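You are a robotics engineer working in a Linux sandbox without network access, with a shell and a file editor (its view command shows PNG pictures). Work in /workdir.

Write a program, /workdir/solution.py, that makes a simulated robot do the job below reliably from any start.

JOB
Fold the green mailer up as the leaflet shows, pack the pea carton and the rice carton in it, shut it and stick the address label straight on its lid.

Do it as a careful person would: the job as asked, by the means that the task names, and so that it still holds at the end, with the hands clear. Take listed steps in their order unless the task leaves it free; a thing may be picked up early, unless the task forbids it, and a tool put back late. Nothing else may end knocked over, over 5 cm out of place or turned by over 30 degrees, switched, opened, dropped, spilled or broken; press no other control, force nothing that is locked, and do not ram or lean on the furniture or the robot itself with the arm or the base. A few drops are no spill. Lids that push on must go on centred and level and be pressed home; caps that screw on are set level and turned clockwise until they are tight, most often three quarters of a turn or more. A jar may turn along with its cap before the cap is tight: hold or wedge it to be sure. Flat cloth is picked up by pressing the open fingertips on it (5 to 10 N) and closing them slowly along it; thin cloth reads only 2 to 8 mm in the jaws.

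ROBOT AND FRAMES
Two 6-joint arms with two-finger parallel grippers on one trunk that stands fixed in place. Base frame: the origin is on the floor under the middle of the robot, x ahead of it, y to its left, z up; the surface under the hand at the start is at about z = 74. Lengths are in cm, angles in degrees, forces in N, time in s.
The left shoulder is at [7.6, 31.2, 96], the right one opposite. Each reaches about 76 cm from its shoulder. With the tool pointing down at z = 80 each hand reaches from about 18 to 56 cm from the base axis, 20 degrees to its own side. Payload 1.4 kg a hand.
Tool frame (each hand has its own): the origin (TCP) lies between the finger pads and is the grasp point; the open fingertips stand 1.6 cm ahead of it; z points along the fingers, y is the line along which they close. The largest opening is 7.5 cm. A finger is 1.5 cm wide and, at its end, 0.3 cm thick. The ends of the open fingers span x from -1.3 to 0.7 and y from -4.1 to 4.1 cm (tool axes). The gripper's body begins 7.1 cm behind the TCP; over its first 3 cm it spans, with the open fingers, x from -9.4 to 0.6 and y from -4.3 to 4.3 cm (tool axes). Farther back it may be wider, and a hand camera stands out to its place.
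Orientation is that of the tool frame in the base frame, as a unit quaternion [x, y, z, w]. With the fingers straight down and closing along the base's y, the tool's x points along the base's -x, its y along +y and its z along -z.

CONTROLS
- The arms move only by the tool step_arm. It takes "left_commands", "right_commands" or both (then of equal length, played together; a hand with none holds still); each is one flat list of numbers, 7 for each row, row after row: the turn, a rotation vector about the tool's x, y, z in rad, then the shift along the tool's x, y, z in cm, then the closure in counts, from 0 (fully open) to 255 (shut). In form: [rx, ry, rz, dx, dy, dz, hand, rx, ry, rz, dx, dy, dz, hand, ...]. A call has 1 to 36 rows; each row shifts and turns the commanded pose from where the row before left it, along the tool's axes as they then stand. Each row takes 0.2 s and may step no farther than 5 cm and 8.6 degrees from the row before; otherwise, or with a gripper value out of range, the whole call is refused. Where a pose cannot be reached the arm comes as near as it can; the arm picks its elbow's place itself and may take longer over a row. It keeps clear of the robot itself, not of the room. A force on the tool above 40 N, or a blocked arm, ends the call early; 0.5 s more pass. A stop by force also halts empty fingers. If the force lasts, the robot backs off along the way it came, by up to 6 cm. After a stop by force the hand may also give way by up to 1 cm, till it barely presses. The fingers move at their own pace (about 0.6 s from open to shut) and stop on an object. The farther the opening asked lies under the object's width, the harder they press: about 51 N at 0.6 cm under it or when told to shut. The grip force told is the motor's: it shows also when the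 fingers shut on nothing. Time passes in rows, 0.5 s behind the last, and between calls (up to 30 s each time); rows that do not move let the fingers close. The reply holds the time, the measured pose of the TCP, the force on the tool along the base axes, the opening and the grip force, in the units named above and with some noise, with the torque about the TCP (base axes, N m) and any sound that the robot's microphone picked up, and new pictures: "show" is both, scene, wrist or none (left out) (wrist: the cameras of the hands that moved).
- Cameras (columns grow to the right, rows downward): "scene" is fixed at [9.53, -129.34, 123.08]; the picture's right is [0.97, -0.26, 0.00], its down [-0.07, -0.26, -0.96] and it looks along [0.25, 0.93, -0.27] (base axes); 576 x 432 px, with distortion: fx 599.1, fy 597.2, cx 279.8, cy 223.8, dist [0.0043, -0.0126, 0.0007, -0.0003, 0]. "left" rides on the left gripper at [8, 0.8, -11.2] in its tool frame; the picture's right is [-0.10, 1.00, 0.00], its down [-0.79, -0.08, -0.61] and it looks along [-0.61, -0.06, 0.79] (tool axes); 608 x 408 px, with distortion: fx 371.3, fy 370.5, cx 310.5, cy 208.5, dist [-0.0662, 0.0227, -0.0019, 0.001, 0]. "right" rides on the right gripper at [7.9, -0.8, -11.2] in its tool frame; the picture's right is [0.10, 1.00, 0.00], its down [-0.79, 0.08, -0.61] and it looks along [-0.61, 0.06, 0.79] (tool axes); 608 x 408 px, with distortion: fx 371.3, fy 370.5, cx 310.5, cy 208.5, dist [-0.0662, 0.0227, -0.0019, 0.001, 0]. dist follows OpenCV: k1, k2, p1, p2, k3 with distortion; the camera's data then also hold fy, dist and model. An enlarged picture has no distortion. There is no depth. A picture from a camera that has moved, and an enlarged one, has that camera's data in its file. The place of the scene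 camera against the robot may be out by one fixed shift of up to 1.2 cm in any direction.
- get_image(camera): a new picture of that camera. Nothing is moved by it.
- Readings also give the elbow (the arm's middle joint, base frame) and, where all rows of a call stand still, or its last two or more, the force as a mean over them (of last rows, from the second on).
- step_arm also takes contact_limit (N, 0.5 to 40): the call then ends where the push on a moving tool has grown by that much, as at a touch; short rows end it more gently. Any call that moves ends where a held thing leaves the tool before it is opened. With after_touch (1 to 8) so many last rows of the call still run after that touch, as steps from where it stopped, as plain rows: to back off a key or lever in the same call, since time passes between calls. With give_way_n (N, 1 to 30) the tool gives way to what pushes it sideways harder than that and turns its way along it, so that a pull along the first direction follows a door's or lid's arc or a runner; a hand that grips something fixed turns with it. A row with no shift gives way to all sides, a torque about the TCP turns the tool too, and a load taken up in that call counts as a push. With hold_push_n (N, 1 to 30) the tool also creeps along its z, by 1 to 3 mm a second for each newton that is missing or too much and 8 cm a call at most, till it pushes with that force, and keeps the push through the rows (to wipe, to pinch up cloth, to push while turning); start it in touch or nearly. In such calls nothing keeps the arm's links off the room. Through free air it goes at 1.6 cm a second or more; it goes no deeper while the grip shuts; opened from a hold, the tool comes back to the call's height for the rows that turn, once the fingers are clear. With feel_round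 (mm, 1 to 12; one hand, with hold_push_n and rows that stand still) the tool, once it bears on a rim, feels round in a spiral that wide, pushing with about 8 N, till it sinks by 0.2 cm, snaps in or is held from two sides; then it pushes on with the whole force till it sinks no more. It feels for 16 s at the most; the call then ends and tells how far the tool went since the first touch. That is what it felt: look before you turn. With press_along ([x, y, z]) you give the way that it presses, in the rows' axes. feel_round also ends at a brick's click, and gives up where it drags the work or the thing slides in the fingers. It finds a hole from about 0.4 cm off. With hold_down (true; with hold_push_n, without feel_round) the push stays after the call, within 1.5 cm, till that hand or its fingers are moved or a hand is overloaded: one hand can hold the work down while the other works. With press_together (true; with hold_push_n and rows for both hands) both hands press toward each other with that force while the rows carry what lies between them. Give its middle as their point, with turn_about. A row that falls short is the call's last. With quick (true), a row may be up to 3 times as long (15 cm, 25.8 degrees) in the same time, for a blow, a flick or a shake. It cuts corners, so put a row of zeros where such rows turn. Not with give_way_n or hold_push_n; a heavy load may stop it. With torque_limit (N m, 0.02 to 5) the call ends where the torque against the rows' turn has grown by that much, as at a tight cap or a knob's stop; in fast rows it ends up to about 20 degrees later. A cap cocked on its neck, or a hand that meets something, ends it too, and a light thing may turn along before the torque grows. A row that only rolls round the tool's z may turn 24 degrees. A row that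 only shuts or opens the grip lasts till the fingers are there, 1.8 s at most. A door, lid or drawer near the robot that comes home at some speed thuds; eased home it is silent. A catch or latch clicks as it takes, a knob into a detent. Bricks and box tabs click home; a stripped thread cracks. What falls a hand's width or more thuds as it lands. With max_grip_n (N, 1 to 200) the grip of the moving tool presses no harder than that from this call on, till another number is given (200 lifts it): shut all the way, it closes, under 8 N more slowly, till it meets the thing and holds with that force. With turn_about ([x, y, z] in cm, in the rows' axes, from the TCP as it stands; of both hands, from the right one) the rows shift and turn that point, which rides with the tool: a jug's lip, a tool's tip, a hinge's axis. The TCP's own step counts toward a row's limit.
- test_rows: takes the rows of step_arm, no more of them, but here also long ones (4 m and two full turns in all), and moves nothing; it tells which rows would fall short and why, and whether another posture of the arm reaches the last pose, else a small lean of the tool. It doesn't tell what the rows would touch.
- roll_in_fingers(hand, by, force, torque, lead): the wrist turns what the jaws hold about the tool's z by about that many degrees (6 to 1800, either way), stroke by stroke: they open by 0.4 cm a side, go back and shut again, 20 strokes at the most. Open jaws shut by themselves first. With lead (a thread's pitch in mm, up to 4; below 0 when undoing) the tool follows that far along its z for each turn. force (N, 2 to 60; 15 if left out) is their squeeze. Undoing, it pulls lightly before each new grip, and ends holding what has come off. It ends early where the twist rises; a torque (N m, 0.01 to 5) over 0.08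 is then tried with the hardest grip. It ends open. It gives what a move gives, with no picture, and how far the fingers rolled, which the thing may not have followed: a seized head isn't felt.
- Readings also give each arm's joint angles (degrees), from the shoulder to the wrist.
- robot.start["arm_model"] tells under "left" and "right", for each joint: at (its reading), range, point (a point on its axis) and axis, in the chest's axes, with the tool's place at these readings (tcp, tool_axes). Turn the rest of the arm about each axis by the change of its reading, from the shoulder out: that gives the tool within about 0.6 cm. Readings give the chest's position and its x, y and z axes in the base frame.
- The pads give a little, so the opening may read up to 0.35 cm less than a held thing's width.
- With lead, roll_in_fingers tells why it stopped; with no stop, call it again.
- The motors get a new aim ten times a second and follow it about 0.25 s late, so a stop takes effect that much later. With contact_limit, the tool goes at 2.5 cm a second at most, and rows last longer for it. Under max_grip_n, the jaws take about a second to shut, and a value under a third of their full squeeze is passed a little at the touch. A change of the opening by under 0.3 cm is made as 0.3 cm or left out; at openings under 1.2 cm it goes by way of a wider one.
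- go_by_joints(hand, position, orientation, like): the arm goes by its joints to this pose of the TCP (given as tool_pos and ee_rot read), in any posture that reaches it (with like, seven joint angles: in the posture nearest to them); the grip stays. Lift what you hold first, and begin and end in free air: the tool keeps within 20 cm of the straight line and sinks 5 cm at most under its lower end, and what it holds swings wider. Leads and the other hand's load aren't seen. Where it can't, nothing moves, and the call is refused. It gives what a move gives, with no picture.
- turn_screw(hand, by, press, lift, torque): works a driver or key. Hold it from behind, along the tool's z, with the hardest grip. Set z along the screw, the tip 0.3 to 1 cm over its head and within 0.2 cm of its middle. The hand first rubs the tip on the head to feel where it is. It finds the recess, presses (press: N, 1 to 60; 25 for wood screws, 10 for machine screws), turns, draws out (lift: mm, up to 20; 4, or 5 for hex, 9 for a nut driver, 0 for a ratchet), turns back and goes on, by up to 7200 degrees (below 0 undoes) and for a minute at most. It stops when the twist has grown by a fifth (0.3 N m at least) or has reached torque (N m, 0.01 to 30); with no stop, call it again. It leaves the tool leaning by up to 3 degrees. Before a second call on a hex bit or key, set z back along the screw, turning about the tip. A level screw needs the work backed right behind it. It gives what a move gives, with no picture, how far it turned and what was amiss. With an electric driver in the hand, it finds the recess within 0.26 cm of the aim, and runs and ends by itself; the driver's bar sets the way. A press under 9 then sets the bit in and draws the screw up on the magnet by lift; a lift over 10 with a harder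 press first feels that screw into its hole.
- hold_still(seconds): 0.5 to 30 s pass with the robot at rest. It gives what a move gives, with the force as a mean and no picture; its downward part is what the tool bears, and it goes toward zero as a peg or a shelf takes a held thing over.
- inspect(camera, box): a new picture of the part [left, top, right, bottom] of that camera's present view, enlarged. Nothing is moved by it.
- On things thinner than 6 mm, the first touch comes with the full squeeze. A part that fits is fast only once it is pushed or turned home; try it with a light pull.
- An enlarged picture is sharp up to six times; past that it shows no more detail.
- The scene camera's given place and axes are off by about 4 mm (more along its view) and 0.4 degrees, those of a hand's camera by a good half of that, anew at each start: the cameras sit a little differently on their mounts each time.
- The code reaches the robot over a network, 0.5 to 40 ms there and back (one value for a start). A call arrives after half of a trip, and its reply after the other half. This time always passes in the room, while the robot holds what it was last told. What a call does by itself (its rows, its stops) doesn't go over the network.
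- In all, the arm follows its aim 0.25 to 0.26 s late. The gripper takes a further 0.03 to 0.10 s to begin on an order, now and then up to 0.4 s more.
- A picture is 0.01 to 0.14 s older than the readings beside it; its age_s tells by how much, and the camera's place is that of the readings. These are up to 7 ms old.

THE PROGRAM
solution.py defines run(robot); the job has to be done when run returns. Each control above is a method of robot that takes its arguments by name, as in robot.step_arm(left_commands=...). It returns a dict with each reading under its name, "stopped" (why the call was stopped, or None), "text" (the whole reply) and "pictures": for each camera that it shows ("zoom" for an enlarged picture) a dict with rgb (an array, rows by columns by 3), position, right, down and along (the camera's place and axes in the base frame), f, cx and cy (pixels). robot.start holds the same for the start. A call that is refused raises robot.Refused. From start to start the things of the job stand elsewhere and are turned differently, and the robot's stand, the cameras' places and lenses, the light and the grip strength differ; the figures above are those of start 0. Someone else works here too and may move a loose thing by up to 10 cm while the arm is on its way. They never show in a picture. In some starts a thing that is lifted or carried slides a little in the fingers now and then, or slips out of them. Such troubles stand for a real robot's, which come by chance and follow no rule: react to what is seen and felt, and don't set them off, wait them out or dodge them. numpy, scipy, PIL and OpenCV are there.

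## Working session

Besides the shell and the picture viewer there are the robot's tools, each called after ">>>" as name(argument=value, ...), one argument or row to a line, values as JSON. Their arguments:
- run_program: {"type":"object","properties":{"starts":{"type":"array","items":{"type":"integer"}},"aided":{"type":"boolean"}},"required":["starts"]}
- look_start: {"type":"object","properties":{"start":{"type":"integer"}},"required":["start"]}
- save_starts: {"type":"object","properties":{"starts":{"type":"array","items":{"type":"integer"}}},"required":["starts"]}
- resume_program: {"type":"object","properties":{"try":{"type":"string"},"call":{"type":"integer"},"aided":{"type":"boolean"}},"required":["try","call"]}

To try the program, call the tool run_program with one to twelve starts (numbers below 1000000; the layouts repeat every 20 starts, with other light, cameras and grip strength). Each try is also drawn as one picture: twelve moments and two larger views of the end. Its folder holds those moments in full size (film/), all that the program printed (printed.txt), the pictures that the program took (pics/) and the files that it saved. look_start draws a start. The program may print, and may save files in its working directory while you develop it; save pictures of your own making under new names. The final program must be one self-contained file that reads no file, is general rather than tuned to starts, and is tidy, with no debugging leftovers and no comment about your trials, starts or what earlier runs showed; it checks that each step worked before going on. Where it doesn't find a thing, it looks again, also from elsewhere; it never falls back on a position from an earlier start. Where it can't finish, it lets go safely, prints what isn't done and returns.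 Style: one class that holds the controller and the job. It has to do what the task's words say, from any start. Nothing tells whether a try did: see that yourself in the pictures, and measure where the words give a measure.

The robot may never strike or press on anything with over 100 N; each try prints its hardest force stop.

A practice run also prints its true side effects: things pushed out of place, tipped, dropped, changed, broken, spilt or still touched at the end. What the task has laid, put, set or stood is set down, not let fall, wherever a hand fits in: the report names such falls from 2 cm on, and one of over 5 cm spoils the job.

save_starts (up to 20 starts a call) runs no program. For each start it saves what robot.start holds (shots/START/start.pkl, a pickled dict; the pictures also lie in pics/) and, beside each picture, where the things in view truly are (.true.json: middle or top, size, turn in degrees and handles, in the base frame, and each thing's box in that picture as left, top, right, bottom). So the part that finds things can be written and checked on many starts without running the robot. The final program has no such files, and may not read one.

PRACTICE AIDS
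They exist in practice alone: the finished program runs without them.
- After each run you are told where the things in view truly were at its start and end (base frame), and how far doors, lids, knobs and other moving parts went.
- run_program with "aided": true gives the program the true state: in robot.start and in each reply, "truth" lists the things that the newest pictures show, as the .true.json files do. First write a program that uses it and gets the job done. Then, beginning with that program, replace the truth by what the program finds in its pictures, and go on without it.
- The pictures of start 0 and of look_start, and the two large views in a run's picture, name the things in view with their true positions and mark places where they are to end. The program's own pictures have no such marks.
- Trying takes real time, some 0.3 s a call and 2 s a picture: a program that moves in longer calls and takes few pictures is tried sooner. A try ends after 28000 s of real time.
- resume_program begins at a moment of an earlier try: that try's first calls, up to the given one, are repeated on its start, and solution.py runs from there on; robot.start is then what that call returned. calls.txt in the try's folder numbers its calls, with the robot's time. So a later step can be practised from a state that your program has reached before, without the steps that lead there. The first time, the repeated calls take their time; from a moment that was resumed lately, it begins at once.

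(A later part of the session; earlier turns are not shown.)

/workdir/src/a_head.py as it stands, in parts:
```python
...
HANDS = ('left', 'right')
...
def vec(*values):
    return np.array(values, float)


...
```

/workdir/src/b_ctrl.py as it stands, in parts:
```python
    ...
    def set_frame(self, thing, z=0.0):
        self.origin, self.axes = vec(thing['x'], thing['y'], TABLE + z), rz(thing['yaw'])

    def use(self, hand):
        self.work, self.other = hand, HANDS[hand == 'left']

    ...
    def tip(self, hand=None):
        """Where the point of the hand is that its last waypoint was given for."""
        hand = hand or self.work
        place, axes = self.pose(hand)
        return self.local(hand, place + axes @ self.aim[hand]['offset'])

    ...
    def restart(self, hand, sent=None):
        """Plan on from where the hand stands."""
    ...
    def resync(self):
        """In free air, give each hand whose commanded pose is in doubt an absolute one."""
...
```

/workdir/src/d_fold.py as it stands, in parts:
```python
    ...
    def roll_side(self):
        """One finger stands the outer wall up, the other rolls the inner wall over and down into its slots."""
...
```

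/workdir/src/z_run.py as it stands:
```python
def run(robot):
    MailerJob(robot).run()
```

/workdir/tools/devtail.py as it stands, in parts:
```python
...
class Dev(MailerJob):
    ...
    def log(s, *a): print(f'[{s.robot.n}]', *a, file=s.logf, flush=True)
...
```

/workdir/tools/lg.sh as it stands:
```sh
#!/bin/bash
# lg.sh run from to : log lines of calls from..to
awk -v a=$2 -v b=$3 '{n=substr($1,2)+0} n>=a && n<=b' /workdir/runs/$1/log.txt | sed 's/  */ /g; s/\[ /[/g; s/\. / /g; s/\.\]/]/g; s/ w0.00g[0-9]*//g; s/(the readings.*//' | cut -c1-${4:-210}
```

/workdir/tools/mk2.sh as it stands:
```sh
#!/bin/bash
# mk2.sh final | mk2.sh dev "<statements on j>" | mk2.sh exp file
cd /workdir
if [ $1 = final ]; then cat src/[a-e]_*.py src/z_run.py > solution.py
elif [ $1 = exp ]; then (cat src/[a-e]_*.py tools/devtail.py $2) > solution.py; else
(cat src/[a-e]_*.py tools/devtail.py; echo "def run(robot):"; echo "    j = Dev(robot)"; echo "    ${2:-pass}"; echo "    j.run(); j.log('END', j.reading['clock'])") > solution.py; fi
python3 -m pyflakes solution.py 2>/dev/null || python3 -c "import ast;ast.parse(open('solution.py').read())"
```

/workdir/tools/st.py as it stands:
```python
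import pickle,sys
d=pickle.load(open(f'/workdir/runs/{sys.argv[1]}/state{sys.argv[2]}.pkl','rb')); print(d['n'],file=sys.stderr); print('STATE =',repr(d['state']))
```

```bash
cd /workdir; cat tools/devtail.py | head -120; cat tools/rs.sh
```

```text
import pickle, time, traceback
np.set_printoptions(precision=2, suppress=True, linewidth=200)
SHORT = {'front wall': 'front', 'back wall': 'back', 'tuck flap': 'flap', 'outer wall': 'wall', 'wall top': 'top', 'inner wall': 'inner', 'lid wing': 'wing'}
def abbr(n): return {'front': 'fw', 'back': 'bw', 'lid': 'lid', 'flap': 'tf'}.get(n) or ''.join(w[0] for w in n.replace('wing', 'G').split())
class Spy:
    def __init__(s, robot): s.r = robot; s.start = robot.start; s.Refused = robot.Refused; s.n = 0; s.T = {}; s.fresh = set(); s.take(robot.start); s.pic = None; s.trace = False
    def take(s, r):
        for t in r.get('truth') or []: s.T[t['name']] = t; s.fresh.add(t['name'])
    def __getattr__(s, name):
        def call(**k):
            if name == 'step_arm' and s.trace: k['show'] = 'scene'
            r = getattr(s.r, name)(**k); s.n += 1
            if name == 'step_arm' and s.trace: s.fresh = set(); s.take(r)
            elif name in ('get_image', 'inspect'): s.take(r); s.pic = list(r['pictures'].values())[0]
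            else: s.fresh = set()
            if r.get('stopped'): s.log('   STOP', r['stopped'][:130])
            if name == 'test_rows': print('TEST', r['text'][:150], file=open('tests.txt', 'a'))
            return r
        return call
class Dev(MailerJob):
    SNAP = set(); SPLIT = set(); TRACE = set(); told = {}
    def __init__(s, robot):
        s.snaps = []; s.logf = open('log.txt', 'w'); s.nrec = 0; s.depth = 0; s.stepname = 'survey'; s.last_views = []; s.t0 = time.time(); s.rec = open('rec.pkl', 'wb')
        spy = Spy(robot); spy.log = lambda *a: print(f'[{spy.n}]', *a, file=s.logf, flush=True); pickle.dump({k: v for k, v in robot.start.items() if k != 'truth'}, open('start.pkl', 'wb'))
        if 'left_tool_pos' not in robot.start or 'pictures' not in robot.start or 'scene' not in robot.start['pictures']:
            r = spy.hold_still(seconds=0.5); p = spy.get_image(camera='scene'); spy.start = dict(robot.start, **{k: v for k, v in r.items() if k not in ('pictures', 'arm_model')}); spy.start['pictures'] = p['pictures']
        super().__init__(spy)
    def log(s, *a): print(f'[{s.robot.n}]', *a, file=s.logf, flush=True)
    def truth(s):
        T = s.robot.T; o = {}
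        if 'green mailer' not in T: return None
        m = T['green mailer']; o = dict(x=m['centre'][0], y=m['centre'][1], yaw=(m['yaw'] + 270) % 360 - 180, tilt=m.get('tilt', 0))
        for n, t in T.items():
            if 'now' in t and n.startswith('green mailer '):
                k = n[13:]
                for a, b in SHORT.items(): k = k.replace(a, b)
                o[k] = t['now']; o[k + '?'] = n not in s.robot.fresh
        return o
    def angles(s):
        t = s.truth()
        return ' '.join(f"{abbr(k)}={t[k]:.0f}{'?' * t[k + '?']}" for k in PANELS if k in t and abs(t[k]) > 2.5) + f" | {t['x']} {t['y']} {t['yaw']:.0f}" if t else ''
    def view(s, camera, picture=None):
        v = super().view(camera, picture); p = picture or s.robot.pic; v['rgb'] = p['rgb']
        v['rec'] = dict(camera=camera, pic={k: x for k, x in p.items() if k != 'rgb'}, jpg=cv2.imencode('.jpg', p['rgb'][..., ::-1], [1, 96])[1], reading={k: x for k, x in s.reading.items() if k.startswith(('left_', 'right_'))}, force={h: s.aim[h]['force'] for h in HANDS})
        return v
    def record(s, what, views, **k):
        pickle.dump(dict(what=what, step=s.stepname, n=s.robot.n, views=[v['rec'] for v in views], T=dict(s.robot.T), truth=s.truth(), cal=s.calibration, cov=s.covariance, gain=dict(s.gain), **k), s.rec); s.rec.flush()
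    def see_mailer(s, views, angles, *a, **k):
        before = dict(s.mailer); s.record('mailer', views, angles=angles, a=a, k=k, before=before); ok = super().see_mailer(views, angles, *a, **k); t = s.truth(); m = s.mailer
        e = f"err {m['x'] - t['x']:.2f} {m['y'] - t['y']:.2f} {m['yaw'] - t['yaw']:.1f}" if t else f"at {m['x']:.1f} {m['y']:.1f} {m['yaw']:.1f}"
        s.log('LOOK', ok, e, ' '.join(f"{abbr(n)}={m.get(n, 0):.0f}" for n in [*angles, 'base']), '|| true', s.angles())
        if not k.get('learn'): s.shot(views[-1]['rgb'], s.stepname)
        return ok
    def see_thing(s, views, kind, guess, *a):
        r = super().see_thing(views, kind, guess, *a); s.record('thing', views, kind=kind, guess=guess, a=a); s.thing(kind, r); return r
    def thing(s, kind, r):
        t = s.robot.T.get({'label': 'address label'}.get(kind, kind + ' carton'))
        if r and t:
            c = vec(r['x'], r['y'], TABLE + r['z']) + (kind == 'label') * (rz(r['yaw']) @ ry(r.get('pitch', 0)) @ vec(1.55, 0, 0))
            s.log('THING', kind, 'err', c - t['centre'], round((r['yaw'] - t['yaw'] - 90 * (kind == 'label') + 90) % 180 - 90, 1), 'true', t['centre'], t['yaw'], t.get('tilt'), {k: round(r[k], 1) for k in ('pitch', 'roll', 'bend') if k in r})
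        else: s.log('THING', kind, r and {k: round(float(x), 1) for k, x in r.items()}, t and t['centre'])
    def fit(s, views, kind, state, free, learn=False):
        r = super().fit(views, kind, state, free, learn)
        if 'pitch' in free: s.record('held', views, kind=kind, guess=state, free=free); s.thing(kind, r[0]); s.log('  doubt', {k: round(x, 2) for k, x in r[1].items()}, r[2]); s.shot(views[0 if kind == 'label' else 1]['rgb'], 'held')
        return r
    def find_table_edge(s, views): x = super().find_table_edge(views); s.record('edge', views); s.log('EDGE', x); return x
    def news(s):
        t = s.truth(); o = []
        if not t: return ''
        for k, v in t.items():
            if k[-1] != '?' and abs(v - s.told.get(k, 0)) >= (0.3 if k in 'xy' else 2 if k == 'yaw' else 4): s.told[k] = v; o.append(f"{k if k in ('x', 'y', 'yaw', 'tilt') else abbr(k)}={v:.{int(k in 'xy')}f}")
        for k in ('pea carton', 'rice carton', 'address label', 'label feeder'):
            c = s.robot.T.get(k, {}).get('centre')
            if c and np.linalg.norm(vec(*c) - s.told.setdefault(k, c)) > 0.6: s.told[k] = c; o.append(f"{k[:4]}{c}{s.robot.T[k]['yaw']}/{s.robot.T[k].get('tilt', '')}")
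        return '>> ' + ' '.join(o) if o else ''
    def move(s, work=(), other=(), tag=None, **k):
        fr = traceback.extract_stack(limit=3); outer = tag is None; tag = tag or (fr[-2].name if fr[-2].name not in ('both', 'press') else fr[-3].name + '.' + fr[-2].name)
        s.robot.trace = tag not in ('park.both',) and (s.TRACE is True or s.stepname.split()[0] in s.TRACE)
        if outer and tag in s.SPLIT and not any(h in k for h in HANDS):
            for i in range(max(len(work), len(other))): s.move(work[i:i + 1], other[i:i + 1], tag=tag, **k); s.snap(tag)
            return
        try: super().move(work, other, **k)
        finally:
            hs = [h for h in HANDS if k.get(h) or (work and h == s.work) or (other and h == s.other)]
            def one(h):
                want = s.local(h, s.aim[h]['place'] + s.aim[h]['axes'] @ s.aim[h]['offset']); F = s.local(h, s.origin + s.reading[h + '_wrist_force'])
                return f"{h[0].upper()}{np.round(s.tip(h), 1)} d{np.round(s.tip(h) - want, 1)} F{np.round(F).astype(int)} w{s.width(h):.2f}g{s.reading[h + '_grasp_force']:.0f} a{np.degrees(np.linalg.norm(rotvec(s.pose(h)[1] @ s.aim[h]['axes'].T))):.0f}"
            extra = [l[:110] for l in s.reading['text'].split('\n') if any(w in l for w in ('reach', 'short', 'heard', 'stopped', 'thud'))]
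            s.log(' ', tag, *[one(h) for h in hs], *extra, s.news())
            if tag in s.SNAP: s.snap(tag)
    def snap(s, tag, size=20, camera='scene'):
        if camera == 'scene': s.zoom(s.origin + s.axes @ vec(0, 0, 5), size)
        else: s.robot.get_image(camera=camera)
        s.shot(s.robot.pic['rgb'], tag); n = s.news(); n and s.log('    ', n)
    def shot(s, im, tag):
        im = cv2.resize(im, (384, 280), interpolation=cv2.INTER_AREA); im = (255 * (im / 255.) ** 0.75).astype('u1'); cv2.putText(im, f'{s.robot.n} {tag}', (5, 18), 0, 0.6, (255, 255, 0), 2)
        s.snaps.append(im); k = (len(s.snaps) - 1) // 20; ims = s.snaps[20 * k:]; ims = ims + [im * 0] * (-len(ims) % 5)
        cv2.imwrite(f'sheet{k}.jpg', np.vstack([np.hstack(ims[i:i + 5]) for i in range(0, len(ims), 5)])[..., ::-1])
    def state(s): return dict(calibration=s.calibration.round(3).tolist(), spread=s.covariance.round(5).tolist(), gain={k: v.round(3).tolist() for k, v in s.gain.items()}, mailer={k: round(float(v), 2) for k, v in s.mailer.items()}, found={n: {k: round(float(v), 2) for k, v in f.items()} for n, f in s.found.items()}, edge=s.edge, work=s.work)
    def restore(s, d):
        s.calibration = vec(*d['calibration']); s.covariance = np.array(d['spread']) + 1e-4 * np.eye(len(SPREAD)); s.gain = {k: vec(*v) for k, v in d['gain'].items()}; s.mailer = d['mailer']; s.found = d['found']; s.edge = d['edge']; s.use(d['work']); s.set_frame(s.mailer)
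        for h in HANDS: s.restart(h)
        s.resync()
    def succeeds(s, step, arguments, attempt):
        s.stepname = step.__name__ + ''.join(' ' + str(a)[0] for a in arguments[:1]); k = [(b, c) for a, b, c, d in MailerJob.steps(s)].index((step, arguments))
        if attempt == 0 and k == 0: s.log('CAL', s.calibration, '\n sd', np.sqrt(np.diag(s.covariance)))
        pickle.dump(dict(n=s.robot.n, k=k, attempt=attempt, state=s.state()), open(f'state{k}_{attempt}.pkl', 'wb')); s.log('STEP', k, s.stepname, attempt, 't', s.reading['clock'], 'real', round(time.time() - s.t0))
        try: ok = step(*arguments, attempt)
        except (RuntimeError, s.robot.Refused) as e:
            s.log('RAISED', str(e)[:200]); s.snap('raised'); ok = False; s.retreat(); s.look()
        s.log('DONE' if ok else 'FAILED', s.stepname, s.angles())
        if not ok: print('FAILED', s.stepname, attempt, s.robot.n)
        return ok
    FIRST, LAST, TRIES = 0, 99, 9
    def steps(s): return [(a, b, c, min(d, s.TRIES + 2 * (b == s.place_blank))) for a, b, c, d in super().steps()[s.FIRST:s.LAST + 1]]
#!/bin/bash
# rs.sh RUN k_attempt LAST "<statements on j>" [extra file]
cd /workdir; (python3 tools/st.py $1 $2; [ -n "$5" ] && cat $5; echo "def run(robot):"; echo "    j = Dev(robot); j.restore(STATE); j.survey = lambda: None; j.FIRST = ${2%_*}; j.LAST = $3; j.TRIES = 1"; echo "    ${4:-pass}"; echo "    j.run(); j.log('END', j.reading['clock'])") > /tmp/exp.py; tools/mk2.sh exp /tmp/exp.py
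```

```bash
cd /workdir; tools/lg.sh 085_start109 140 158 150; echo; tools/lg.sh 085_start107 186 199 150; echo; tools/lg.sh 085_start116 156 174 150
```

```text
[141] LOOK True err 0.15 -0.19 0.0 lfe=85 lbe=86 bw=82 fw=81 b=0 || true fw=81? bw=82? lbe=88 lfe=82 lG=3 rbe=89 rfe=90 | 39.8 -8.9 -5
[141] DONE fold_ears l fw=81? bw=82? lbe=88 lfe=82 lG=3 rbe=89 rfe=90 | 39.8 -8.9 -5
[141] STEP 6 fold_side r 0 t 298.2 real 583
[142] hold_base L[-0.6 -8 14.2] d[-0.1 -0 0.2] F[-5 -4 -2] a0 R[-0.7 -22.9 14.8] d[0.3 0.1 -0.2] F[-2 0 0] w5.17g0 a1 
[143] hold_base.press L[-0.5 -4.2 2.4] d[-0 -0 0.1] F[-1 1 1] a0 
[144] hold_base.press L[-0.7 -4.3 0.6] d[-0.2 -0.1 0.3] F[-3 -2 18] a1 
[145] raise_side R[-1.2 -21 0.1] d[-0.2 0.5 0.1] F[-3 -7 3] w4.93g2 a1 
[146] raise_side R[-1.2 -20.1 3.5] d[-0.2 0.3 -0.2] F[3 -7 1] w4.94g4 a1 >> rw=5 rt=14 ri=13
[147] raise_side R[-0.7 -23.4 4.9] d[0.3 0.1 -0.1] F[-5 1 1] w4.90g0 a1 >> rw=1 rt=-0 ri=-0
[148] raise_side R[-1.2 -20.9 -0 ] d[-0.2 0.6 -0 ] F[-1 -6 1] w4.94g3 a1 
[149] raise_side R[-1.2 -20.1 3.5] d[-0.2 0.3 -0.3] F[6 -6 0] w4.94g3 a1 >> rw=5 rt=14 ri=13
[150] raise_side R[-0.9 -18.9 0.8] d[0.1 0.1 -0.5] F[1 -2 2] w4.90g0 a1 >> rw=0 rt=28 ri=8
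[151] raise_side R[-1.2 -16.9 2.3] d[-0.2 0.4 -0.3] F[1 -1 -2] w0.20g59 a1 >> rw=5 rt=40 ri=13
[152] raise_side R[-1.2 -10.1 7.7] d[-0.2 0 -0.7] F[-2 -5 -4] w0.20g59 a1 >> rw=85 rt=15 ri=2
[154] raise_side R[-0.9 -14.7 12.7] d[0.1 0.2 0 ] F[0 1 -3] w4.01g0 a1 >> yaw=-6 rw=44 rt=23
[157] square_walls R[0.1 -21.9 14.7] d[0.1 0.1 -0.3] F[3 -2 0] w5.03g0 a1 >> x=40.0 yaw=-4 fw=92 bw=90
[158] roll_side R[-0.6 -10.2 1.6] d[0.4 0.4 -0.4] F[1 -4 5] w3.08g2 a1 >> rw=90 rt=72 ri=82

[186] raise_side R[-1.4 -21 0 ] d[-0.4 0.5 0 ] F[-2 -6 2] w4.94g2 a1 
[187] raise_side R[-1.3 -20.1 3.5] d[-0.3 0.3 -0.2] F[2 -6 0] w4.97g3 a1 >> rw=6 rt=13 ri=13
[188] raise_side R[-0.8 -23.6 5 ] d[0.2 -0.1 -0 ] F[-3 1 0] w4.89g0 a0 >> rw=0 rt=0 ri=0
[189] raise_side R[-1.3 -21 0 ] d[-0.3 0.5 0 ] F[0 -7 0] w4.94g3 a2 
[190] raise_side R[-1.3 -20.1 3.5] d[-0.3 0.4 -0.3] F[2 -7 1] w4.97g3 a1 >> rw=6 rt=13 ri=13
[191] raise_side R[-1.1 -18.9 1 ] d[-0.1 0.1 -0.3] F[2 -3 0] w4.89g0 a1 >> rw=0 rt=36 ri=4
[192] raise_side R[-1.3 -16.9 2.4] d[-0.3 0.3 -0.3] F[3 -1 -3] w0.21g51 a2 >> rt=48
[193] raise_side R[-1.3 -10.4 7.8] d[-0.3 -0.2 -0.7] F[-2 -6 -1] w0.21g51 a1 >> yaw=-4 rw=81 rt=22 ri=-0
[195] raise_side R[-0.8 -14.7 12.5] d[0.2 0.2 -0.2] F[0 1 -3] w4.00g0 a0 >> rw=42 rt=32
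[198] square_walls R[-0.1 -22.1 14.7] d[-0.1 -0.1 -0.3] F[0 0 -2] w4.94g0 a1 >> bw=90
[199] roll_side R[-1 -10.1 1.6] d[0 0.5 -0.4] F[-2 -5 5] w3.12g3 a1 >> rw=90 rt=99 ri=52

[156] LOOK True err 0.17 -0.04 0.2 lfe=83 lbe=91 bw=86 fw=93 b=0 || true fw=90? bw=86? lbe=91 lfe=88 lG=3 rbe=87 rfe=90 | 40.1 -7.0 -6
[156] DONE fold_ears l fw=90? bw=86? lbe=91 lfe=88 lG=3 rbe=87 rfe=90 | 40.1 -7.0 -6
[156] STEP 6 fold_side r 0 t 304.9 real 598
[157] hold_base L[-0.3 -7.8 14.1] d[0.2 0.2 0.1] F[-7 -4 -1] a1 R[-0.9 -23.1 14.9] d[0.1 -0.1 -0.1] F[-3 0 -1] w4.90g0 a1 
[158] hold_base.press L[-0.3 -4.2 2.4] d[0.2 0 0.1] F[-1 1 2] a0 
[159] hold_base.press L[-0.8 -4.2 0.1] d[-0.3 0 -0.2] F[-2 -1 16] a1 
[160] raise_side R[-1.4 -21 0 ] d[-0.4 0.5 0 ] F[-2 -7 1] w4.93g2 a1 
[161] raise_side R[-1.4 -20 3.7] d[-0.4 0.5 -0 ] F[3 -6 0] w4.97g3 a1 >> rt=14 ri=14 rw=6
[162] raise_side R[-0.7 -23.4 5 ] d[0.3 0.1 0 ] F[-4 -1 1] w4.90g0 a1 >> rt=-0 ri=-0 rw=0
[163] raise_side R[-1.3 -20.9 0 ] d[-0.3 0.6 0 ] F[-1 -5 -2] w4.93g2 a1 
[164] raise_side R[-1.3 -20 3.7] d[-0.3 0.5 -0 ] F[3 -7 0] w4.97g4 a1 >> rt=14 ri=13 rw=6
[165] raise_side R[-1.1 -19 1.1] d[-0.1 0 -0.2] F[0 -1 2] w4.90g0 a0 >> rt=32 ri=5 rw=0
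[166] raise_side R[-1.5 -16.9 2.5] d[-0.5 0.3 -0.1] F[2 0 -4] w0.21g54 a1 >> rt=45 ri=10 rw=4
[167] raise_side R[-1.6 -10.3 7.9] d[-0.6 -0.2 -0.5] F[-2 -6 -2] w0.21g54 a2 >> yaw=-7 rt=20 ri=1 rw=80
[169] raise_side R[-1 -14.7 12.8] d[-0 0.2 0.2] F[0 2 -2] w4.03g0 a0 >> rt=28 rw=42
[172] square_walls R[-0.2 -22 15 ] d[-0.2 0 -0 ] F[-3 0 -1] w4.97g0 a0 >> bw=92
[173] roll_side R[-0.9 -7.3 2.1] d[0.1 3.4 0.1] F[0 -1 4] w3.11g1 a7 >> x=41.7 y=-3.8 yaw=1 rt=69 ri=80 rw=88 bw=82
[174] roll_side R[-1 -8 2.1] d[-0 2 0.3] F[1 7 0] w0.88g50 a5 >> y=-5.0 yaw=-1 ri=110
```

```bash
cd /workdir; ls runs/085_start116 | head -30; sed -n 172,174p runs/085_start116/calls.txt | cut -c1-300; sed -n '/def hold_base/,/def raise_side/p' src/d_fold.py
```

```text
calls.txt
film
film.png
log.txt
pics
printed.txt
rec.pkl
sheet0.jpg
solution.py
start.pkl
state0_0.pkl
state0_1.pkl
state1_0.pkl
state2_0.pkl
state3_0.pkl
state4_0.pkl
state5_0.pkl
state6_0.pkl
state6_1.pkl
state6_2.pkl
172 357.8 s step_arm
173 365.1 s step_arm
174 368.3 s step_arm
    def hold_base(self, force, work):
        """The other hand holds the base down while the working hand starts on its way."""
        holding = lean(14, 28, 80)
        self.move(work, [via((-2.5, -17, 15), holding), via((-0.5, -8, 14), holding)])
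        self.press(self.other, (-0.5, -4.2, 0.3), holding, force)

    def fold_ears(self, hand, attempt):
        """Sweep both ears of one side far in, so that they spring back to square."""
        self.use(hand)
        ears, top = [hand + ' front ear', hand + ' back ear'], 150 + 4 * attempt
        self.loose = {**dict.fromkeys(ears, (-40, 110)), 'back': (60, 100), 'front': (60, 100)}
        self.keep_placed()

        def axes(sign, angle):
            if sign > 0:
                return lean(*[np.interp(angle, (35, 70, 100, 140), values)
                              for values in ((0, 20, 36, 40), (48, 48, 36, 32), (0, -20, -52, -72))])
            return lean(*[np.interp(angle, (0, 70, 120, 150), values)
                          for values in ((12, 24, 12, -4), (18, 30, 32, 30), (-76, -70, -76, -78))])

        def ear(sign, angle, z=None, force=1.2, radius=None):
            # On the back ear the finger sinks as it goes, so that its friction keeps the back wall upright.
            z = z or np.interp(angle, (20, 150), (3.1 if sign > 0 else 1.6, 1.6))
            radius = radius or np.interp(angle, (0, 120), (3.2, 4.5))
            point = (sign * (6.4 - radius * sind(angle) + 0.9 * cosd(angle)),
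                     -10 - radius * cosd(angle) - 0.9 * sind(angle), z)
            return via(point, axes(sign, angle), rows=2, force=force * vec(-sign * cosd(angle), sind(angle), 0))

        self.hold_base(13, [via((-3, -19, 14), lean(14, 35, 40)), via((6, -24, 12), axes(1, 0))])
        self.move([via((12.3, -20, 5), axes(1, 0)), via((12.3, -12.7, 3.1), axes(1, 0))]
                  + [ear(1, angle) for angle in np.linspace(0, top, 8)])
        self.wait(8)
        self.move([ear(1, 120, 1.6, 0), ear(1, 95, 1.6, 0), ear(1, 70, 3, 0), ear(1, 60, 8, 0, 8)]
                  + [via(point, axes(-1, 0)) for point in ((-9, -19, 9), (-12.3, -13, 7), (-12.3, -12.7, 1.6))]
                  + [ear(-1, angle) for angle in np.linspace(0, top, 8)])
        self.wait(8)
        self.move([ear(-1, 120, force=0), ear(-1, 100, 2.5, 0), ear(-1, 80, 5, 0, 4), ear(-1, 70, 10, 0, 7)])
        self.move(self.rise(self.work), self.rise(self.other))
        self.look(**dict.fromkeys(ears, 85))
        return all(self.mailer[name] > 45 for name in ears)

    def raise_side(self):
```

```bash
cd /workdir; cat tools/st.py; cat > tools/e_roll.py <<'E'
def run(robot):
    j = Dev(robot); d = STATE; j.calibration = vec(*d['calibration']); j.gain = {k: vec(*v) for k, v in d['gain'].items()}; j.mailer = d['mailer']; j.use('right'); j.set_frame(j.mailer)
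    for h in HANDS: j.restart(h)
    j.unsure = {'right'}; j.resync(); j.TRACE = True; j.SPLIT = {'roll_side'}
    snap = j.snap
    def snap2(tag, *a):
        j.log('      left', np.round(j.tip('left'), 1), np.round(j.reading['left_wrist_force'])); snap(tag, 14)
    j.snap = snap2
    j.snap('start')
    j.log(j.roll_side())
E
(python3 tools/st.py 085_start116 6_0; cat tools/e_roll.py) > /tmp/exp.py; tools/mk2.sh exp /tmp/exp.py
```

```text
import pickle,sys
d=pickle.load(open(f'/workdir/runs/{sys.argv[1]}/state{sys.argv[2]}.pkl','rb')); print(d['n'],file=sys.stderr); print('STATE =',repr(d['state']))156
```

>>> resume_program(
  try="085_start116",
  call=172,
  aided=true,
)

```text
start 116: the program ran to its end; ended at 398 s after 68 calls; force stops 0; side effects: parcel is still touched; picture: runs/086_start116/film.png
truly, at the start (base frame, cm): green mailer middle [42.4, -5.4, 74.1], turned -112.0 degrees; pea carton middle [46.8, 26.4, 76.3], turned -91.0 degrees; green mailer inside top [42.8, -5.5, 74.3], turned -112.0 degrees; rice carton middle [57.8, 25.7, 76.3], turned -98.0 degrees; address label middle [42.6, -47.6, 82.4], turned -83.0 degrees; green mailer right wall top middle [36.4, -20.2, 74.1], turned to 0.0 degrees (shut 90.0, open 0.0); green mailer right inner wall middle [35.3, -22.9, 74.1], turned to 0.0 degrees (shut 90.0, open 0.0); green mailer right outer wall middle [37.5, -17.4, 74.1], turned to 0.0 degrees (shut 90.0, open 0.0); green mailer left front ear middle [39.2, 9.7, 74.1], turned to -0.0 degrees (shut 90.0, open 0.0); green mailer right front ear middle [29.6, -13.8, 74.1], turned to -0.0 degrees (shut 90.0, open 0.0); green mailer right back ear middle [45.7, -20.4, 74.1], turned to 0.0 degrees (shut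 90.0, open 0.0); green mailer front wall middle [34.3, -2.0, 74.1], turned to 0.0 degrees (shut 90.0, open 0.0); green mailer left outer wall middle [47.4, 6.7, 74.1], turned to 0.0 degrees (shut 90.0, open 0.0); green mailer left wall top middle [48.5, 9.4, 74.1], turned to 0.0 degrees (shut 90.0, open 0.0); green mailer left inner wall middle [49.6, 12.1, 74.1], turned to 0.0 degrees (shut 90.0, open 0.0); green mailer back wall middle [50.6, -8.7, 74.1], turned to -0.0 degrees (shut 90.0, open 0.0)
truly, at the end (base frame, cm): green mailer middle [41.6, -5.5, 74.1], turned -91.0 degrees; pea carton middle [46.8, 26.5, 76.3], turned -91.0 degrees; green mailer inside top [42.0, -5.5, 74.3], turned -91.0 degrees; rice carton middle [57.8, 25.8, 76.3], turned -98.0 degrees; address label middle [42.6, -47.6, 82.4], turned -83.0 degrees; green mailer left front ear middle [38.3, 4.6, 76.7], turned to 87.9 degrees (shut 90.0, open 0.0); green mailer right wall top middle [41.5, -15.5, 79.5], turned to 79.5 degrees (shut 90.0, open 0.0); green mailer left back ear middle [45.2, 4.4, 76.8], turned to 90.8 degrees (shut 90.0, open 0.0); green mailer front wall middle [35.5, -5.4, 76.8], turned to 89.8 degrees (shut 90.0, open 0.0); green mailer right front ear middle [38.1, -15.5, 76.7], turned to 89.5 degrees (shut 90.0, open 0.0); green mailer left outer wall middle [41.8, 7.5, 74.2], turned to 0.2 degrees (shut 90.0, open 0.0); green mailer back wall middle [47.9, -5.6, 76.8], turned to 88.1 degrees (shut 90.0, open 0.0); green mailer right inner wall middle [41.5, -15.1, 77.0], turned to 99.6 degrees (shut 90.0, open 0.0); green mailer right outer wall middle [41.5, -15.9, 76.8], turned to 89.6 degrees (shut 90.0, open 0.0); green mailer right lid wing middle [47.8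, -16.7, 85.6], turned to 8.0 degrees (shut 90.0, open 0.0); green mailer right back ear middle [45.0, -15.6, 76.8], turned to 89.5 degrees (shut 90.0, open 0.0)
truly, parts that move: green mailer right wall top turns from 90 (shut) to 0 (open) degrees: 0 at the start, -0.4 to 87.8 on the way, 79.5 at the end; green mailer right inner wall turns from 90 (shut) to 0 (open) degrees: 0 at the start, -0.2 to 110.4 on the way, 99.6 at the end; green mailer right outer wall turns from 90 (shut) to 0 (open) degrees: 0 at the start, 0 to 89.9 on the way, 89.6 at the end; green mailer left front ear turns from 90 (shut) to 0 (open) degrees: -0 at the start, -72 to 149.2 on the way, 87.9 at the end; green mailer right front ear turns from 90 (shut) to 0 (open) degrees: -0 at the start, -72 to 150.9 on the way, 89.5 at the end; green mailer right back ear turns from 90 (shut) to 0 (open) degrees: 0 at the start, -61.4 to 146.8 on the way, 89.5 at the end; green mailer front wall turns from 90 (shut) to 0 (open) degrees: 0 at the start, 0 to 158.8 on the way, 89.8 at the end; green mailer left outer wall turns from 90 (shut) to 0 (open) degrees: 0 at the start, 0 to 0.8 on the way, 0.2 at the end
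```

```bash
cd /workdir; tools/lg.sh 086_start116 0 60 140 | paste - - - 2>/dev/null | head -0; tools/lg.sh 086_start116 0 70 140 | sed 's/roll_side//'
```

```text
[1] left [-0.8 -4.2 0.1] [-1 1 16]
[2] >> x=40.1 y=-7.0 yaw=-6 lfe=88 lbe=91 fw=92 bw=92 ri=4
[3]  R[-0.9 -19.6 12.1] d[0.1 -0.1 0.1] F[5 -2 -1] w2.38g0 a0 >> rt=28
[3] left [-0.8 -4.2 0.1] [-1 1 16]
[5]  R[-1 -19.3 7.2] d[0 -0 -0] F[-3 2 2] w2.10g0 a0 >> rw=41 rfe=89
[5] left [-0.8 -4.2 0.1] [-1 2 17]
[7]  R[-1 -14.3 7.2] d[-0 0.2 0 ] F[0 -2 4] w4.03g0 a0 >> rt=34 rw=49 rbe=88
[7] left [-0.8 -4.2 0.1] [-2 1 16]
[9]  R[0.4 -12.9 7.3] d[1.4 -1.4 0.1] F[-1 -12 5] w5.98g0 a4 >> x=40.8 y=-6.2 yaw=-2
[9] left [-0.5 -4.8 0.1] [-0 1 18]
[11]  R[1.8 -15.5 2.9] d[2.8 -2.3 0.6] F[2 -13 4] w5.98g0 a7 >> x=41.6 y=-5.1 yaw=1
[11] left [-0.2 -5.7 0.1] [-0 2 17]
[13]  R[1.7 -14.8 3.1] d[2.7 -2.6 0.2] F[3 -12 -4] w5.95g0 a8 >> y=-4.5 rG=4
[13] left [-0.1 -6.2 0.1] [0 4 19]
[15]  R[1.9 -13.9 3.6] d[2.9 -2.6 0.5] F[1 -14 -2] w5.39g0 a9 >> y=-3.8 rG=9 rw=53
[15] left [-0.1 -6.7 0.1] [0 4 19]
[17]  R[-0.3 -9.6 3.8] d[0.7 1.1 1 ] F[1 0 0] w5.46g0 a3 >> bw=80 rt=43 rw=84
[17] left [-0 -6.8 0.1] [0 5 20]
[19]  R[-0.8 -9.1 3.1] d[0.2 1.6 0.7] F[0 -2 0] w5.18g1 a4 >> ri=14 rt=72
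[19] left [-0 -6.8 0.1] [0 4 19]
[21]  R[-0.6 -8.4 3.6] d[0.4 2.3 1.3] F[-2 -5 6] w4.90g1 a6 >> ri=19 rw=88 rbe=93
[21] left [0 -6.8 0.1] [0 4 19]
[23]  R[-0.7 -7.6 2.8] d[0.3 3 0.5] F[-1 -2 4] w4.17g1 a7 >> ri=46 rt=80 rbe=89
[23] left [-0 -6.8 0.1] [-0 4 20]
[25]  R[-0.8 -7.2 2.2] d[0.2 3.4 0.2] F[-1 -2 2] w3.33g1 a7 >> ri=60 rt=85
[25] left [-0 -6.8 0.1] [-1 4 20]
[27]  R[-0.6 -7.8 2 ] d[0.4 2.6 0.2] F[-2 2 1] w3.04g2 a6 >> ri=66
[27] left [-0 -6.8 0.1] [-1 5 19]
[29]  R[-0.6 -7.9 2.1] d[0.4 2.5 0.3] F[1 3 0] w3.04g1 a5 
[29] left [-0 -6.8 0.1] [-1 3 20]
[31]  R[-0.8 -7.7 2.3] d[0.2 2.3 0.5] F[1 7 0] w0.94g50 a5 >> y=-4.6 bw=84 ri=109 rt=70
[31] left [0 -6 0.1] [0 2 18]
[33]  R[-0.8 -7.8 2.3] d[0.2 2.2 0.5] F[0 8 1] w0.91g47 a5 
[33] left [0.1 -5.9 0.1] [1 3 16]
[35]  R[-0.7 -8.1 2.3] d[0.3 1.9 0.5] F[1 4 0] w1.71g2 a4 
[35] left [0.1 -5.9 0.1] [-1 3 18]
[37]  R[-0.7 -8.1 2.3] d[0.3 1.9 0.5] F[0 5 -1] w1.71g2 a4 
[37] left [0.1 -5.9 0.1] [-1 3 18]
[39]  R[-0.6 -8 2.4] d[0.4 2 0.6] F[2 8 0] w1.01g25 a4 >> y=-4.9
[39] left [0 -5.7 0.1] [-0 2 17]
[41]  R[-0.6 -8 2.3] d[0.4 2 0.5] F[2 7 0] w1.01g26 a4 
[41] left [0 -5.7 0.1] [-0 3 16]
[43]  R[-1.4 -8.3 1.3] d[-0.4 1.7 0.8] F[-6 -1 29] w1.01g25 a5 
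[43] left [0.1 -5.7 0.1] [-1 4 17]
[45]  R[-1.4 -8.3 1.3] d[-0.4 1.7 0.8] F[-6 1 30] w0.98g24 a5 
[45] left [0.1 -5.7 0.1] [1 3 17]
[47]  R[-0.5 -8 2.1] d[0.5 2 0.9] F[-5 1 -1] w0.98g24 a5 
[47] left [0.1 -5.7 0.1] [-0 3 18]
[49]  R[-0.5 -8.3 2.1] d[0.5 1.7 0.3] F[1 5 -4] w1.71g1 a4 
[49] left [0.1 -5.7 0.1] [-0 3 18]
[51]  R[-0.5 -8.3 2.1] d[0.5 1.7 0.3] F[2 4 -3] w1.71g2 a3 
[51] left [0.1 -5.7 0.1] [-1 3 17]
[53]  R[-0.6 -8.3 2.1] d[0.4 1.7 0.3] F[1 4 -1] w0.98g20 a4 
[53] left [0.1 -5.5 0.1] [-1 2 17]
[55]  R[-0.6 -8.3 2.1] d[0.4 1.7 0.3] F[1 4 0] w0.98g20 a4 
[55] left [0.1 -5.5 0.1] [-1 2 17]
[57]  R[-1.3 -8.5 1.1] d[-0.3 1.5 0.6] F[-5 -1 29] w0.98g19 a4 heard: click, click >> ri=100 rt=80
[57] left [0.1 -5.5 0.1] [0 3 17]
[59]  R[-1.3 -8.6 1.1] d[-0.3 1.4 0.6] F[-6 1 27] w0.98g19 a4 
[59] left [0.1 -5.5 0.1] [0 2 16]
[61]  R[-0.5 -8.3 1.9] d[0.5 1.7 0.7] F[-1 3 0] w0.98g19 a4 
[61] left [0.1 -5.5 0.1] [-0 2 18]
[63]  R[-0.1 -8.8 1.9] d[0.9 1.2 0.7] F[0 2 -1] w2.48g0 a3 
[63] left [0.1 -5.5 0.1] [-0 3 17]
[65]  R[-0.2 -8.8 1.9] d[0.8 1.2 0.4] F[0 2 -3] w2.48g0 a2 
[65] left [0.1 -5.5 0.1] [-1 2 16]
[67]  R[-0.9 -9.8 9.1] d[0.1 0.2 0.1] F[-1 0 -2] w2.48g0 a1 >> y=-5.5 yaw=-1
[67] left [-0.1 -5.3 0.1] [-0 3 17]
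[68] True
```

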